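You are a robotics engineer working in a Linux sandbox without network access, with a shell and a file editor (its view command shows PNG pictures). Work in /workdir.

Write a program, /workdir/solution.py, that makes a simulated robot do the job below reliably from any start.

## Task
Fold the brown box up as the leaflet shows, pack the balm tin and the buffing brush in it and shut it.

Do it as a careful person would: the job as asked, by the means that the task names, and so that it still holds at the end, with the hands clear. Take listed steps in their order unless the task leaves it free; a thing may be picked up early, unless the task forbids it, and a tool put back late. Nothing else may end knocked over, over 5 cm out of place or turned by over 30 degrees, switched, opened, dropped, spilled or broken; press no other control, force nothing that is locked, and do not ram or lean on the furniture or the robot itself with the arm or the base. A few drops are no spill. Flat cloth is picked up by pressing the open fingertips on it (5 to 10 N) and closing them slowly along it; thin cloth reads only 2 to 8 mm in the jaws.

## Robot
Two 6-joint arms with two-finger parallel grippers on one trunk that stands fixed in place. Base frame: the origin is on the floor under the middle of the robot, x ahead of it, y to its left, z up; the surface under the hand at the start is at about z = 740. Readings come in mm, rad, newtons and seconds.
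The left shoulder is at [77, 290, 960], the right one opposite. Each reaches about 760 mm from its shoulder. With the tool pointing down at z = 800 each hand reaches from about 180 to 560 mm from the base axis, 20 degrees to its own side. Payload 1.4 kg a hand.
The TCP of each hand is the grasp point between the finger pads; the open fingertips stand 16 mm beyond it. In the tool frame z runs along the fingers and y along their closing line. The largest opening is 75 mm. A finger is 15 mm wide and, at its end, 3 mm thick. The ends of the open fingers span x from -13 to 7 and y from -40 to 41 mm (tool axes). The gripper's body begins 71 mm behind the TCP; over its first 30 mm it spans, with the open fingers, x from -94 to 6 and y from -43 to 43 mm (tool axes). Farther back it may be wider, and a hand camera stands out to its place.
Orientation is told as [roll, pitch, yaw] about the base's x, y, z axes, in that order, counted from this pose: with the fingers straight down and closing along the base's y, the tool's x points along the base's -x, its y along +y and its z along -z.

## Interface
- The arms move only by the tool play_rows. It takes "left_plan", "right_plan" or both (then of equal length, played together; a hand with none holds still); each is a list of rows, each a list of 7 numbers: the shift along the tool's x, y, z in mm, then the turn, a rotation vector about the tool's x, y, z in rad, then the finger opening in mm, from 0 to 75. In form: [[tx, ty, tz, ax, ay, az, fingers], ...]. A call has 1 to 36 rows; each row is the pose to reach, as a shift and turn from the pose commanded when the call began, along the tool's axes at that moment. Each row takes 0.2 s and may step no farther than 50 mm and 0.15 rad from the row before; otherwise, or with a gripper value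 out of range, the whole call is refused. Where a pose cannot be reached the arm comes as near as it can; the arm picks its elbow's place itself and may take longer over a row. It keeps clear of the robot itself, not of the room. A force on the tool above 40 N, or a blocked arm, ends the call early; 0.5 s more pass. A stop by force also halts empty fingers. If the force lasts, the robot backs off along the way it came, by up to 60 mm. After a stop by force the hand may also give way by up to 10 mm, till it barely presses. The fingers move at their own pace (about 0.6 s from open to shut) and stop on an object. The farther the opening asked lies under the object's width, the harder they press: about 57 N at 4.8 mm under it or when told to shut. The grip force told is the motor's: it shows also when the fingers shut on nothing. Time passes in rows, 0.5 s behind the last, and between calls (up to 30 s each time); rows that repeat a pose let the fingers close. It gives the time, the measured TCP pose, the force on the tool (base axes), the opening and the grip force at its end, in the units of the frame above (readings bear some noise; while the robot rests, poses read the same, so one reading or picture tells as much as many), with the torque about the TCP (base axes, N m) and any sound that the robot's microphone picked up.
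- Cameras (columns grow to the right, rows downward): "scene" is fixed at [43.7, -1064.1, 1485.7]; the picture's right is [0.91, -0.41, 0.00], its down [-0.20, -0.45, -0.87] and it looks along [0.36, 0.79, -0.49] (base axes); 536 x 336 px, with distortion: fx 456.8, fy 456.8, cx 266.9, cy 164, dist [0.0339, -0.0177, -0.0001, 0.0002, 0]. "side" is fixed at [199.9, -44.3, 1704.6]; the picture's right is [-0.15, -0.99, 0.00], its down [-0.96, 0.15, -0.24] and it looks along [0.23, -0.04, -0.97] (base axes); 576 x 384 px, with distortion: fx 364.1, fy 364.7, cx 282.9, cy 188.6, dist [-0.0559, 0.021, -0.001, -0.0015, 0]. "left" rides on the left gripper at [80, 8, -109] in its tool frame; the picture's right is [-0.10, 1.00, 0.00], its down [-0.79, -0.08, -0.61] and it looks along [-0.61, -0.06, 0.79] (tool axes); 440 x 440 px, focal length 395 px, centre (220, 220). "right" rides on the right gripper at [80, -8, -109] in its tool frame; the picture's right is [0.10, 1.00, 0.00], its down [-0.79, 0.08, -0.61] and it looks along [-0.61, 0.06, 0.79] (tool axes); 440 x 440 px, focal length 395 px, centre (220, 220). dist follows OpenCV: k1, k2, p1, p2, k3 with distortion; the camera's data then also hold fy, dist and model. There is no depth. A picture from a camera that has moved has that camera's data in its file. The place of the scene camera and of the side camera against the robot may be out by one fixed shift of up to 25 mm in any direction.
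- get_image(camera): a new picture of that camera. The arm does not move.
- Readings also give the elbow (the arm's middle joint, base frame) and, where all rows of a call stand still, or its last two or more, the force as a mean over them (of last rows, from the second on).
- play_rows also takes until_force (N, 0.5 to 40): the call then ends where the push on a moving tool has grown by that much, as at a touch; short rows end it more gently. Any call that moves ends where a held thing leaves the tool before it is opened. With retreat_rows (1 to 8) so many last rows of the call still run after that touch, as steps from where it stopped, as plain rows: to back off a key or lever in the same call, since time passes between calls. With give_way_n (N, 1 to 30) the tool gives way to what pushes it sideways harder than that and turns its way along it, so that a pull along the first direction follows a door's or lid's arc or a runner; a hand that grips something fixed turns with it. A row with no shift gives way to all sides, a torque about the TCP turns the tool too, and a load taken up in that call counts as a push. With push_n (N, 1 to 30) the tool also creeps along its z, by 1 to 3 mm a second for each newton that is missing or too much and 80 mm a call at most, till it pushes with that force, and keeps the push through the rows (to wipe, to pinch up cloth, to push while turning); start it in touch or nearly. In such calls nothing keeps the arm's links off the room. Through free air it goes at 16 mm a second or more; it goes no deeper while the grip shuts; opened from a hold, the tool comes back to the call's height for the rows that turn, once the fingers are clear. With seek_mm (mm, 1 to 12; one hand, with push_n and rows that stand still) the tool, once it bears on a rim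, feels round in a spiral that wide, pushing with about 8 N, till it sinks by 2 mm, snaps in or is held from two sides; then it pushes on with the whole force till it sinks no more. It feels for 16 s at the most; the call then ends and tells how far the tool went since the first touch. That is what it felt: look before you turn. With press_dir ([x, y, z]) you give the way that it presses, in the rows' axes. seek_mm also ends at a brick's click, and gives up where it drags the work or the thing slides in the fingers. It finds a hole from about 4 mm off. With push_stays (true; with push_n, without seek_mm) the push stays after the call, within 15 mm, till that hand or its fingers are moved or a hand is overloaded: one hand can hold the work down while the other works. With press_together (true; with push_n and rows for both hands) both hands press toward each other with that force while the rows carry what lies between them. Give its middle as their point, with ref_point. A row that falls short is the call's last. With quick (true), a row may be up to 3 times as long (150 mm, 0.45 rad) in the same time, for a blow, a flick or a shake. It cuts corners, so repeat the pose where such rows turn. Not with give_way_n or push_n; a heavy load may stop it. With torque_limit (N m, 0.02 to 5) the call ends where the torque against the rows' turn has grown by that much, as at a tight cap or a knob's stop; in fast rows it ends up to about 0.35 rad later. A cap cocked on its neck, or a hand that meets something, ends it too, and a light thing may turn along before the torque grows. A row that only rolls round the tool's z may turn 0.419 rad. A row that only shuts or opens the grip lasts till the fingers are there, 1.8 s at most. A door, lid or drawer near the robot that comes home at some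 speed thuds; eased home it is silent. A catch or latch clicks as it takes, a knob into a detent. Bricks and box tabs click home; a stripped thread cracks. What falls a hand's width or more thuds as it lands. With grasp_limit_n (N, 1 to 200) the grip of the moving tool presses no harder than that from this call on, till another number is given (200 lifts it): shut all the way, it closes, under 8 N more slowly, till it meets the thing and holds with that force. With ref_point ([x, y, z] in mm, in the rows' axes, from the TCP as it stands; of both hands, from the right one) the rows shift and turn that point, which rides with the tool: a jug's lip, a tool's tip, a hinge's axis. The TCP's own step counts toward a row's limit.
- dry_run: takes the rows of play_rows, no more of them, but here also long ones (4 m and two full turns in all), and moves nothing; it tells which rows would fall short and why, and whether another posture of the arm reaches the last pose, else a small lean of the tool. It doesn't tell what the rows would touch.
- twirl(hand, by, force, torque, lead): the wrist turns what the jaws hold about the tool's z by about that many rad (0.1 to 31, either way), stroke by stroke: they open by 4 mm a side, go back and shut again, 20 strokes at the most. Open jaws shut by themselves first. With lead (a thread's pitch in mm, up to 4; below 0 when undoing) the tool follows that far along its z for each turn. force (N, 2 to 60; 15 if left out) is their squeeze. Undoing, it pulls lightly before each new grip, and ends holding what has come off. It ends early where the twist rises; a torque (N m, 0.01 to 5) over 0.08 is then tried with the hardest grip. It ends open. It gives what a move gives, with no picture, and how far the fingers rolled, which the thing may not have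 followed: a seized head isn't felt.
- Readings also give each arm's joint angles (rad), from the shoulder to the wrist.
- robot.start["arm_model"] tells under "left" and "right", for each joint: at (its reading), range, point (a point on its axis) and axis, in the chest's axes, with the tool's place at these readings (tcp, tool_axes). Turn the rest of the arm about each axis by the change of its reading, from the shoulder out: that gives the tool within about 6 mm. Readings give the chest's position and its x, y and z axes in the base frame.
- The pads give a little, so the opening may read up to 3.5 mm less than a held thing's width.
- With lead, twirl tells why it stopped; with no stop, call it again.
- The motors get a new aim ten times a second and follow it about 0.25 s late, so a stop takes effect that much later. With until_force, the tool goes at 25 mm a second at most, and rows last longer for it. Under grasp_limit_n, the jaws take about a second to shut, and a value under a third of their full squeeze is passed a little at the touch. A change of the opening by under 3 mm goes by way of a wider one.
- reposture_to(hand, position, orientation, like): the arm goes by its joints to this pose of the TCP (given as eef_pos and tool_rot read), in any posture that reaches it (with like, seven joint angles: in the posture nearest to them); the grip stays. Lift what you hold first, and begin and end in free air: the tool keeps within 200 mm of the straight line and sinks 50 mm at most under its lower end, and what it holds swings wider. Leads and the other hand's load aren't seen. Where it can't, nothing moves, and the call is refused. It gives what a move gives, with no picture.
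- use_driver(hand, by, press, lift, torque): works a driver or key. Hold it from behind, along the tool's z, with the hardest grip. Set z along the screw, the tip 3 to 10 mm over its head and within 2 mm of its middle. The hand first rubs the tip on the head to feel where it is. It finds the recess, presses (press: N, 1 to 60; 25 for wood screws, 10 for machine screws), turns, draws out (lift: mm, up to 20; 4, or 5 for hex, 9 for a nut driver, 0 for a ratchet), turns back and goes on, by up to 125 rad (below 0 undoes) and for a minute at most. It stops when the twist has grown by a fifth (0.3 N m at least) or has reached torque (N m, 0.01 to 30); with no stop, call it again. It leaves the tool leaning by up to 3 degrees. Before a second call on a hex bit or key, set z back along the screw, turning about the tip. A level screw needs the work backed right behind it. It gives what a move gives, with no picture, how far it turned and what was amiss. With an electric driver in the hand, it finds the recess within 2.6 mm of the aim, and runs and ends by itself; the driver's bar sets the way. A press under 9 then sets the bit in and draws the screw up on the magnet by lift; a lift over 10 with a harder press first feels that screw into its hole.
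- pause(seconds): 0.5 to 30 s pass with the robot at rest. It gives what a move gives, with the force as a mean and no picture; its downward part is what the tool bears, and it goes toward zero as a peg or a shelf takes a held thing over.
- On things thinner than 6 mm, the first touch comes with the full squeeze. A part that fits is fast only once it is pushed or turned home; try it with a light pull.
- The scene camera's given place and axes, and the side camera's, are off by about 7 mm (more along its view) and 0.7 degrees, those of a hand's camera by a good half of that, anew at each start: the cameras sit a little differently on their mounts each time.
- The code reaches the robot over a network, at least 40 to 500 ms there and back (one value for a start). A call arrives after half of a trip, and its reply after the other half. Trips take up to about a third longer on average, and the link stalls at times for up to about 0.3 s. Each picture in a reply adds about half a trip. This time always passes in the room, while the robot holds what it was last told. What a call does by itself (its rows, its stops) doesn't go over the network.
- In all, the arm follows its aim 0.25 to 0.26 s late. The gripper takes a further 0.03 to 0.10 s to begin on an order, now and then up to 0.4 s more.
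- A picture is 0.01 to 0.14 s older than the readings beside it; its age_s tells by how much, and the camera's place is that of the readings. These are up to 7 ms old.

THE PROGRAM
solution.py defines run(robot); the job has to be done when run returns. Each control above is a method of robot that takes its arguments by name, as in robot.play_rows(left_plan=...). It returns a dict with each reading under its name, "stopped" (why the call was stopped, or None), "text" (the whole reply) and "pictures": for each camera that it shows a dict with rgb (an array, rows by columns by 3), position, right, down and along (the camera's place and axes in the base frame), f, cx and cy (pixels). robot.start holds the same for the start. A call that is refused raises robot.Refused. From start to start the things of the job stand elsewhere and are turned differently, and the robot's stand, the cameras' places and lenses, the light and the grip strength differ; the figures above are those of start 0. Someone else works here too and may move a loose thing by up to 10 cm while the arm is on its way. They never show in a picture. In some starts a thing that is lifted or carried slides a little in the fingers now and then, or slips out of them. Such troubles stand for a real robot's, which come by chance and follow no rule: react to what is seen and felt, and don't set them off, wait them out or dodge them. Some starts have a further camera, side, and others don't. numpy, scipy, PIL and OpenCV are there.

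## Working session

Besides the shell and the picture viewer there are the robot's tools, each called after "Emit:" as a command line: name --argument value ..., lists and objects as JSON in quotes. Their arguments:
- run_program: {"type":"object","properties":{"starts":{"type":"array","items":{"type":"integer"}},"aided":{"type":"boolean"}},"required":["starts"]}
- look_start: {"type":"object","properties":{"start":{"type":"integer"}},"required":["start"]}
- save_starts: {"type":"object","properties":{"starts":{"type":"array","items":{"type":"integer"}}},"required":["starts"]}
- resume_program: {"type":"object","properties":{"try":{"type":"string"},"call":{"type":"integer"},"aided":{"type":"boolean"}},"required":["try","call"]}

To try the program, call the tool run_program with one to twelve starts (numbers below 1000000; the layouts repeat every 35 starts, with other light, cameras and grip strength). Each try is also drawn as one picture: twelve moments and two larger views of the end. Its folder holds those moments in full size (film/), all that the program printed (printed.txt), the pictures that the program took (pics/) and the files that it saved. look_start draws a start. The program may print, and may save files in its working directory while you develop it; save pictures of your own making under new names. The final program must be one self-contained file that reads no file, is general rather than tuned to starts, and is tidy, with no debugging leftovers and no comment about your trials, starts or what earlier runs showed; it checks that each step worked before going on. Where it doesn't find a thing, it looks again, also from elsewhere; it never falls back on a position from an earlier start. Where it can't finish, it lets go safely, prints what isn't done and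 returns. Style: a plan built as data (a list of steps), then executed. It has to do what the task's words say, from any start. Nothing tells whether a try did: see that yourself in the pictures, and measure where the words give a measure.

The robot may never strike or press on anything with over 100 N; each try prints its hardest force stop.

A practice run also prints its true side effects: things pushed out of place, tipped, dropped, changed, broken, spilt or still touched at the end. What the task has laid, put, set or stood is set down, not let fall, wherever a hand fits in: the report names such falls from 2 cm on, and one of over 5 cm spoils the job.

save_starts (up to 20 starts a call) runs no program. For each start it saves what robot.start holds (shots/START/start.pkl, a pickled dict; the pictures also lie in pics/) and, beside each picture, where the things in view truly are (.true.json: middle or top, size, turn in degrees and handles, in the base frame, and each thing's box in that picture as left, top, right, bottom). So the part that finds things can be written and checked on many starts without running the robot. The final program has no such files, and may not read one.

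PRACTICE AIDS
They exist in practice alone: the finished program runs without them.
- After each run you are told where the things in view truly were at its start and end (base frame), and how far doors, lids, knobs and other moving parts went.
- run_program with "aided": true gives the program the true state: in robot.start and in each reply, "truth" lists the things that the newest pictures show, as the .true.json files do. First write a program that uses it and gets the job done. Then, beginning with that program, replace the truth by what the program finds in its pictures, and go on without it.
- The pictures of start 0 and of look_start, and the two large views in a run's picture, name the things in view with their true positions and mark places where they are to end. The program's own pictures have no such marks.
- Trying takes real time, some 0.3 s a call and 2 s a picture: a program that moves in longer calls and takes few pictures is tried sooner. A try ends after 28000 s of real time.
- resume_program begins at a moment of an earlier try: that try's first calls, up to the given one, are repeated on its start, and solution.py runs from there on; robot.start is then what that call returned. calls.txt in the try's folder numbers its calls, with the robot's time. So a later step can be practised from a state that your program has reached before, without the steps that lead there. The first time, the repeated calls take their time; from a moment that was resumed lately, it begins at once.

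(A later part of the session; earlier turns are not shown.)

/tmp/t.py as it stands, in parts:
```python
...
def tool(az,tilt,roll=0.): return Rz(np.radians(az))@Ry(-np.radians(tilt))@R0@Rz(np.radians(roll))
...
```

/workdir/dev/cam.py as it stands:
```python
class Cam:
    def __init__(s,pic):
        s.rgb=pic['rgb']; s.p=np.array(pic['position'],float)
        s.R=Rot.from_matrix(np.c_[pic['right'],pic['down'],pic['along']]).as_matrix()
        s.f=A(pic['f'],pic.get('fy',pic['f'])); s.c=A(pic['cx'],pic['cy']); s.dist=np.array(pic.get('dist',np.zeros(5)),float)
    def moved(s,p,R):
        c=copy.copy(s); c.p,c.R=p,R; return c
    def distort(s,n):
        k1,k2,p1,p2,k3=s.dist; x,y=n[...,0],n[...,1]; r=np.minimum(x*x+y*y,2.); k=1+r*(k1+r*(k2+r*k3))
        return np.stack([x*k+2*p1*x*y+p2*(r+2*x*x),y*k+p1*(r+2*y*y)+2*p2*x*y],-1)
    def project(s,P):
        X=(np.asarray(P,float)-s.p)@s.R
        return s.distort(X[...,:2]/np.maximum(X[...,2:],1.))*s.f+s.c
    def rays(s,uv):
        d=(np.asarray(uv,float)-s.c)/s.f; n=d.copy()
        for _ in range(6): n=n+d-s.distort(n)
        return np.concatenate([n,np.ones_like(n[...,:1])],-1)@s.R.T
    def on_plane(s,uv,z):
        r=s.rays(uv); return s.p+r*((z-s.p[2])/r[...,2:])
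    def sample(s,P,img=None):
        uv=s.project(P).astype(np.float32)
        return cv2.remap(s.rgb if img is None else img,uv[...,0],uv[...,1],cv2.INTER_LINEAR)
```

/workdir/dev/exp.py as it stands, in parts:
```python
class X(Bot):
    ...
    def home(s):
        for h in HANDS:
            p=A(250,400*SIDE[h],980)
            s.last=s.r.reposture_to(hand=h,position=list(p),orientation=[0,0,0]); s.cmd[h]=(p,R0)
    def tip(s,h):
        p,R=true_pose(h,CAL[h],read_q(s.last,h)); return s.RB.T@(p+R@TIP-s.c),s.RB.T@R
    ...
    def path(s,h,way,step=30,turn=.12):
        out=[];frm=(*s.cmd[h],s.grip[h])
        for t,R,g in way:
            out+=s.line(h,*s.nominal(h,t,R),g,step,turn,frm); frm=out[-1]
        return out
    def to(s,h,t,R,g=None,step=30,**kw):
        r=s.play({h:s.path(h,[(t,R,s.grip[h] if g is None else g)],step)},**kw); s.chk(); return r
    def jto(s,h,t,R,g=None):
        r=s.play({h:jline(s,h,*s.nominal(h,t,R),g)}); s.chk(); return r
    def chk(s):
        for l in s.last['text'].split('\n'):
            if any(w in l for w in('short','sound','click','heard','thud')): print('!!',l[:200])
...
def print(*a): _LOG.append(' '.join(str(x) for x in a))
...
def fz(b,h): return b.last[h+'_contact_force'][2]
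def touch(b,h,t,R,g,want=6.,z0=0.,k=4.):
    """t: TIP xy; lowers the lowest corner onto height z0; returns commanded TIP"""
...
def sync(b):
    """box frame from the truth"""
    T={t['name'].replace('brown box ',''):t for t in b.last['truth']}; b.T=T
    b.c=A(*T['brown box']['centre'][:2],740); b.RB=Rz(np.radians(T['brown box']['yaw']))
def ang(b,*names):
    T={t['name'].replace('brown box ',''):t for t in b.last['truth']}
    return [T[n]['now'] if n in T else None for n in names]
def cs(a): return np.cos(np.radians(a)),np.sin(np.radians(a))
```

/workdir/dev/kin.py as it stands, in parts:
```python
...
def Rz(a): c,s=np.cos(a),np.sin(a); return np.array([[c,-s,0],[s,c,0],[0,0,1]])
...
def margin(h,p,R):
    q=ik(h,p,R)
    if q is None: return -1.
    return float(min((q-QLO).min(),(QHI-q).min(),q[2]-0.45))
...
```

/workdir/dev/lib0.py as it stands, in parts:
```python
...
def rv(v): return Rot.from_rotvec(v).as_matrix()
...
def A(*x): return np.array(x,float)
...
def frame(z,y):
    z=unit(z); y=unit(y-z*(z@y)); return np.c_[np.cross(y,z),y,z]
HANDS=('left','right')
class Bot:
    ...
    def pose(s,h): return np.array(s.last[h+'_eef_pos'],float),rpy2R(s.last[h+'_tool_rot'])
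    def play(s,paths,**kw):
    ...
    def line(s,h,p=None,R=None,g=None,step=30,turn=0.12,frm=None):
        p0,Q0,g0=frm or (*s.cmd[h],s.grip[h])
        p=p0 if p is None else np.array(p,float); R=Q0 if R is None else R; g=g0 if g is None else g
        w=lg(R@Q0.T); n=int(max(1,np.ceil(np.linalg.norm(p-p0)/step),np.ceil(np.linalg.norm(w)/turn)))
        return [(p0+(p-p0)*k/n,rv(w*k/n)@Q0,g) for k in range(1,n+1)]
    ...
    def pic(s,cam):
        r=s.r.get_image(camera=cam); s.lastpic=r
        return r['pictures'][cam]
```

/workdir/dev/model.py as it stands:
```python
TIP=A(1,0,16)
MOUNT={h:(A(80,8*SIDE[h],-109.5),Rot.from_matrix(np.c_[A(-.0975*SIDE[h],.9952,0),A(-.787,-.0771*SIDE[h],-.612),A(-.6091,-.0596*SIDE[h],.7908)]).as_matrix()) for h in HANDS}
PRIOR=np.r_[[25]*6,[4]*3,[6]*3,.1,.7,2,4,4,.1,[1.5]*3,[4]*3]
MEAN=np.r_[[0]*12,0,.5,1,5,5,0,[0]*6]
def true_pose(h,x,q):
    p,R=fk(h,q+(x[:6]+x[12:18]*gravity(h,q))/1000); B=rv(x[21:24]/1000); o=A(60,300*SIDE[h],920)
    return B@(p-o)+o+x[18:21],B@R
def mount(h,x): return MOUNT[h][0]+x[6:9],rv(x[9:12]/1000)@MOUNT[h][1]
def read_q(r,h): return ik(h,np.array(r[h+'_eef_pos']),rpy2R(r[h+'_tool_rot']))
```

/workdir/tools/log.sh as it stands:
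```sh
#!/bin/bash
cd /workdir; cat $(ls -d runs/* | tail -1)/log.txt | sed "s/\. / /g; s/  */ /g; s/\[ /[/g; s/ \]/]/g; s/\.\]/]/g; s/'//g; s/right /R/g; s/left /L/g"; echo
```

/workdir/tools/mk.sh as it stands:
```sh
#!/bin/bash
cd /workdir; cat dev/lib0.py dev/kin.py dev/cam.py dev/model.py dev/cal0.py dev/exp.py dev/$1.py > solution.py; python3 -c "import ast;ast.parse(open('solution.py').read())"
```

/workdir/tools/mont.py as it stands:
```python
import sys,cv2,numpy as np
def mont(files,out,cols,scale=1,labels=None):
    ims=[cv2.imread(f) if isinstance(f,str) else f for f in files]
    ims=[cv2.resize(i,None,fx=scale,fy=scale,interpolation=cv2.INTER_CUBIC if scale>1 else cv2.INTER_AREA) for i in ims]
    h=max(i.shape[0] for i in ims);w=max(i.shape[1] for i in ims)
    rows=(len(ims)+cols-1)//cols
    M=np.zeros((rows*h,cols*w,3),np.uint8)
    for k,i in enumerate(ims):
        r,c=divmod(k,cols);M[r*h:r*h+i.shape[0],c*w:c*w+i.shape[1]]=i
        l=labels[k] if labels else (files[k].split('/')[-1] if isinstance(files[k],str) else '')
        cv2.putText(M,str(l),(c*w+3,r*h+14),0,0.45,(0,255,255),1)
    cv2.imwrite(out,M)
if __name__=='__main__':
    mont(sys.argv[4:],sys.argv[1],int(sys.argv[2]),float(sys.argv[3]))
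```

```bash
cd /workdir; tools/log.sh
```

```text
touch 18.2 in [64 -1 2] out [139 -1 -0] F [0 1 21] G 0.0 75.0 off [0 0] [0.0]
close 24.2 in [68 -2 2] out [138 -1 -0] F [1 3 19] G 8.9 69.5 off [3 1] [0.1]
a,d 25.93865782256856 -0.13502741381477518
th 10 phi 4 g 69 26.0 in [68 -2 2] out [136 -1 7] F [6 3 15] G 14.2 68.9 off [3 1] [10.6]
th 20 phi 10 g 68 28.7 in [73 -2 3] out [125 -1 13] F [0 3 12] G 0.0 53.5 off [3 1] [4.7]
th 30 phi 17 g 67 31.1 in [84 -0 4] out [100 0 9] F [-1 1 4] G 0.6 16.6 off [10 -1] [4.7]
open 33.7 in [79 -2 3] out [145 -1 27] F [-2 2 10] G 0.0 70.3 off [7 -2] [4.7]
up 35.8 in [74 0 53] out [146 0 74] F [-5 -0 -1] G 0.2 74.3 off [6 -2] [4.7]
wait 41.5 in [75 -0 53] out [146 -0 74] F [-4 1 -1] G 0.1 74.3 off [6 -2] [4.7]
touch 53.1 in [64 -1 2] out [139 -1 -1] F [6 3 24] G 0.0 74.5 off [-1 1] [4.7]
close 59.0 in [66 -1 1] out [135 -2 -1] F [6 3 23] G 10.1 69.1 off [1 -1] [4.7]
a,d 25.824651491414016 3.340122808659664
th 15 phi 4 g 69 61.2 in [65 -2 2] out [134 -2 7] F [3 5 19] G 10.7 68.7 off [1 -1] [15.4]
th 25 phi 10 g 68 63.4 in [65 -2 2] out [132 -2 15] F [4 3 15] G 9.1 67.6 off [1 -1] [25.5]
th 35 phi 17 g 66 65.8 in [72 -2 3] out [129 -2 21] F [2 2 12] G 5.1 60.0 off [0 -1] [35.1]
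th 45 phi 23 g 64 67.6 in [80 -2 4] out [118 -2 21] F [5 1 5] G 0.2 41.4 off [-1 -0] [14.0]
open 69.3 in [76 -3 3] out [140 -1 34] F [-3 2 10] G 0.1 71.0 off [-4 -1] [14.0]
up 71.4 in [71 0 52] out [140 0 80] F [-5 1 -1] G 0.0 74.8 off [-6 -1] [14.0]
wait 77.1 in [72 0 52] out [141 0 81] F [-3 0 -2] G 0.0 74.8 off [-6 -1] [14.0]
touch 89.8 in [64 -1 2] out [138 -1 -1] F [2 4 24] G 0.0 74.5 off [0 0] [14.0]
close 95.7 in [66 -2 2] out [136 -1 -1] F [6 6 23] G 12.3 69.8 off [2 -0] [14.0]
a,d 27.950591554592187 10.333125994142142
th 24 phi 4 g 69 97.9 in [68 -2 2] out [134 -1 7] F [1 4 19] G 11.2 66.7 off [2 -0] [25.1]
th 34 phi 10 g 68 100.2 in [67 -2 2] out [131 -1 14] F [4 3 16] G 8.6 64.9 off [2 -0] [35.4]
th 44 phi 16 g 66 102.0 in [69 -2 3] out [128 -1 20] F [3 3 11] G 5.2 60.9 off [2 -0] [44.9]
th 54 phi 22 g 63 103.9 in [79 -3 4] out [122 -2 23] F [6 -0 5] G 1.0 47.5 off [-6 0] [34.5]
th 64 phi 24 g 60 105.6 in [82 -2 6] out [100 -2 14] F [2 0 2] G 0.2 20.1 off [-11 -0] [21.0]
open 108.0 in [75 -3 4] out [136 -2 34] F [-4 3 8] G 0.1 68.0 off [-15 -1] [20.9]
up 110.0 in [70 -2 51] out [138 -1 82] F [-2 1 -2] G 0.0 75.0 off [-16 -0] [20.9]
wait 115.7 in [70 -2 52] out [139 -1 82] F [-1 1 -1] G 0.0 75.0 off [-16 -0] [20.9]
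touch 128.3 in [63 -0 1] out [137 -1 5] F [4 4 20] G 0.1 74.3 off [0 0] [20.9]
close 134.2 in [63 -1 2] out [133 -1 5] F [4 4 17] G 11.0 70.1 off [0 0] [21.0]
a,d 28.96338992954717 9.221378026130559
th 31 phi 9 g 69 136.4 in [66 -1 2] out [130 -1 12] F [0 4 16] G 8.6 65.1 off [-1 -1] [31.4]
th 41 phi 15 g 67 138.6 in [75 -2 3] out [124 -2 17] F [0 4 11] G 2.1 50.6 off [-7 -0] [32.6]
th 51 phi 21 g 65 140.3 in [82 -3 5] out [117 -2 19] F [7 1 6] G 6.8 37.8 off [-13 -0] [29.9]
open 142.2 in [77 -3 3] out [144 -1 33] F [-2 1 10] G 0.0 73.6 off [-14 -0] [20.8]
up 144.3 in [74 -1 53] out [143 -1 79] F [-6 1 -1] G 0.0 74.2 off [-16 -1] [20.8]
wait 150.0 in [74 -1 54] out [144 -1 79] F [-1 -0 -2] G 0.1 74.2 off [-16 -1] [20.8]
touch 162.6 in [63 -1 1] out [136 -1 5] F [5 4 19] G 0.0 73.6 off [0 0] [20.8]
close 168.5 in [63 -1 2] out [133 -1 5] F [2 3 19] G 11.8 70.1 off [0 0] [20.7]
a,d 28.9014013113094 9.076069306069742
th 31 phi 9 g 69 170.7 in [64 -1 2] out [131 -1 12] F [4 3 15] G 7.7 67.2 off [0 0] [31.5]
th 41 phi 15 g 67 172.4 in [69 -2 2] out [126 -2 18] F [3 3 13] G 5.5 58.9 off [-2 0] [39.0]
th 51 phi 20 g 65 174.2 in [82 -3 5] out [117 -2 19] F [4 2 8] G 7.4 37.3 off [-14 0] [28.4]
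open 176.1 in [78 -6 3] out [145 -4 32] F [-4 2 12] G 0.0 73.1 off [-14 0] [19.1]
up 178.2 in [75 -5 53] out [144 -4 78] F [-5 1 -0] G 0.0 73.2 off [-16 1] [19.1]
wait 183.9 in [76 -5 54] out [145 -4 79] F [-3 1 -1] G 0.0 73.2 off [-16 1] [19.1]
touch 196.4 in [64 -0 2] out [136 -1 4] F [5 1 15] G 0.0 73.0 off [0 0] [19.1]
close 202.3 in [64 -1 2] out [133 -1 4] F [3 2 16] G 10.0 68.6 off [-0 -1] [19.2]
a,d 27.205628582288426 9.210685251288417
th 29 phi 8 g 68 204.9 in [75 -2 3] out [126 -1 11] F [-0 3 14] G 6.7 52.2 off [-5 -1] [27.9]
th 39 phi 14 g 66 206.6 in [82 -2 3] out [120 -2 14] F [5 2 8] G 8.7 39.1 off [-11 -1] [30.8]
th 49 phi 20 g 64 208.4 in [82 -2 5] out [118 -2 19] F [6 1 5] G 6.3 38.6 off [-12 -0] [37.5]
th 59 phi 24 g 61 210.2 in [82 -3 7] out [113 -2 22] F [8 -1 5] G 7.6 35.2 off [-15 -2] [42.6]
open 212.1 in [76 -3 3] out [139 -2 35] F [-5 2 10] G 0.1 71.3 off [-15 -3] [20.2]
up 214.2 in [71 -2 51] out [140 -2 81] F [-7 2 -2] G 0.1 74.9 off [-16 -2] [20.2]
wait 220.1 in [72 -2 51] out [141 -2 82] F [-5 0 -0] G 0.1 74.9 off [-16 -2] [20.2]
wait 250.8 in [73 -3 52] out [141 -2 83] F [-2 0 -1] G 0.1 74.9 off [-16 -2] [20.2]
```

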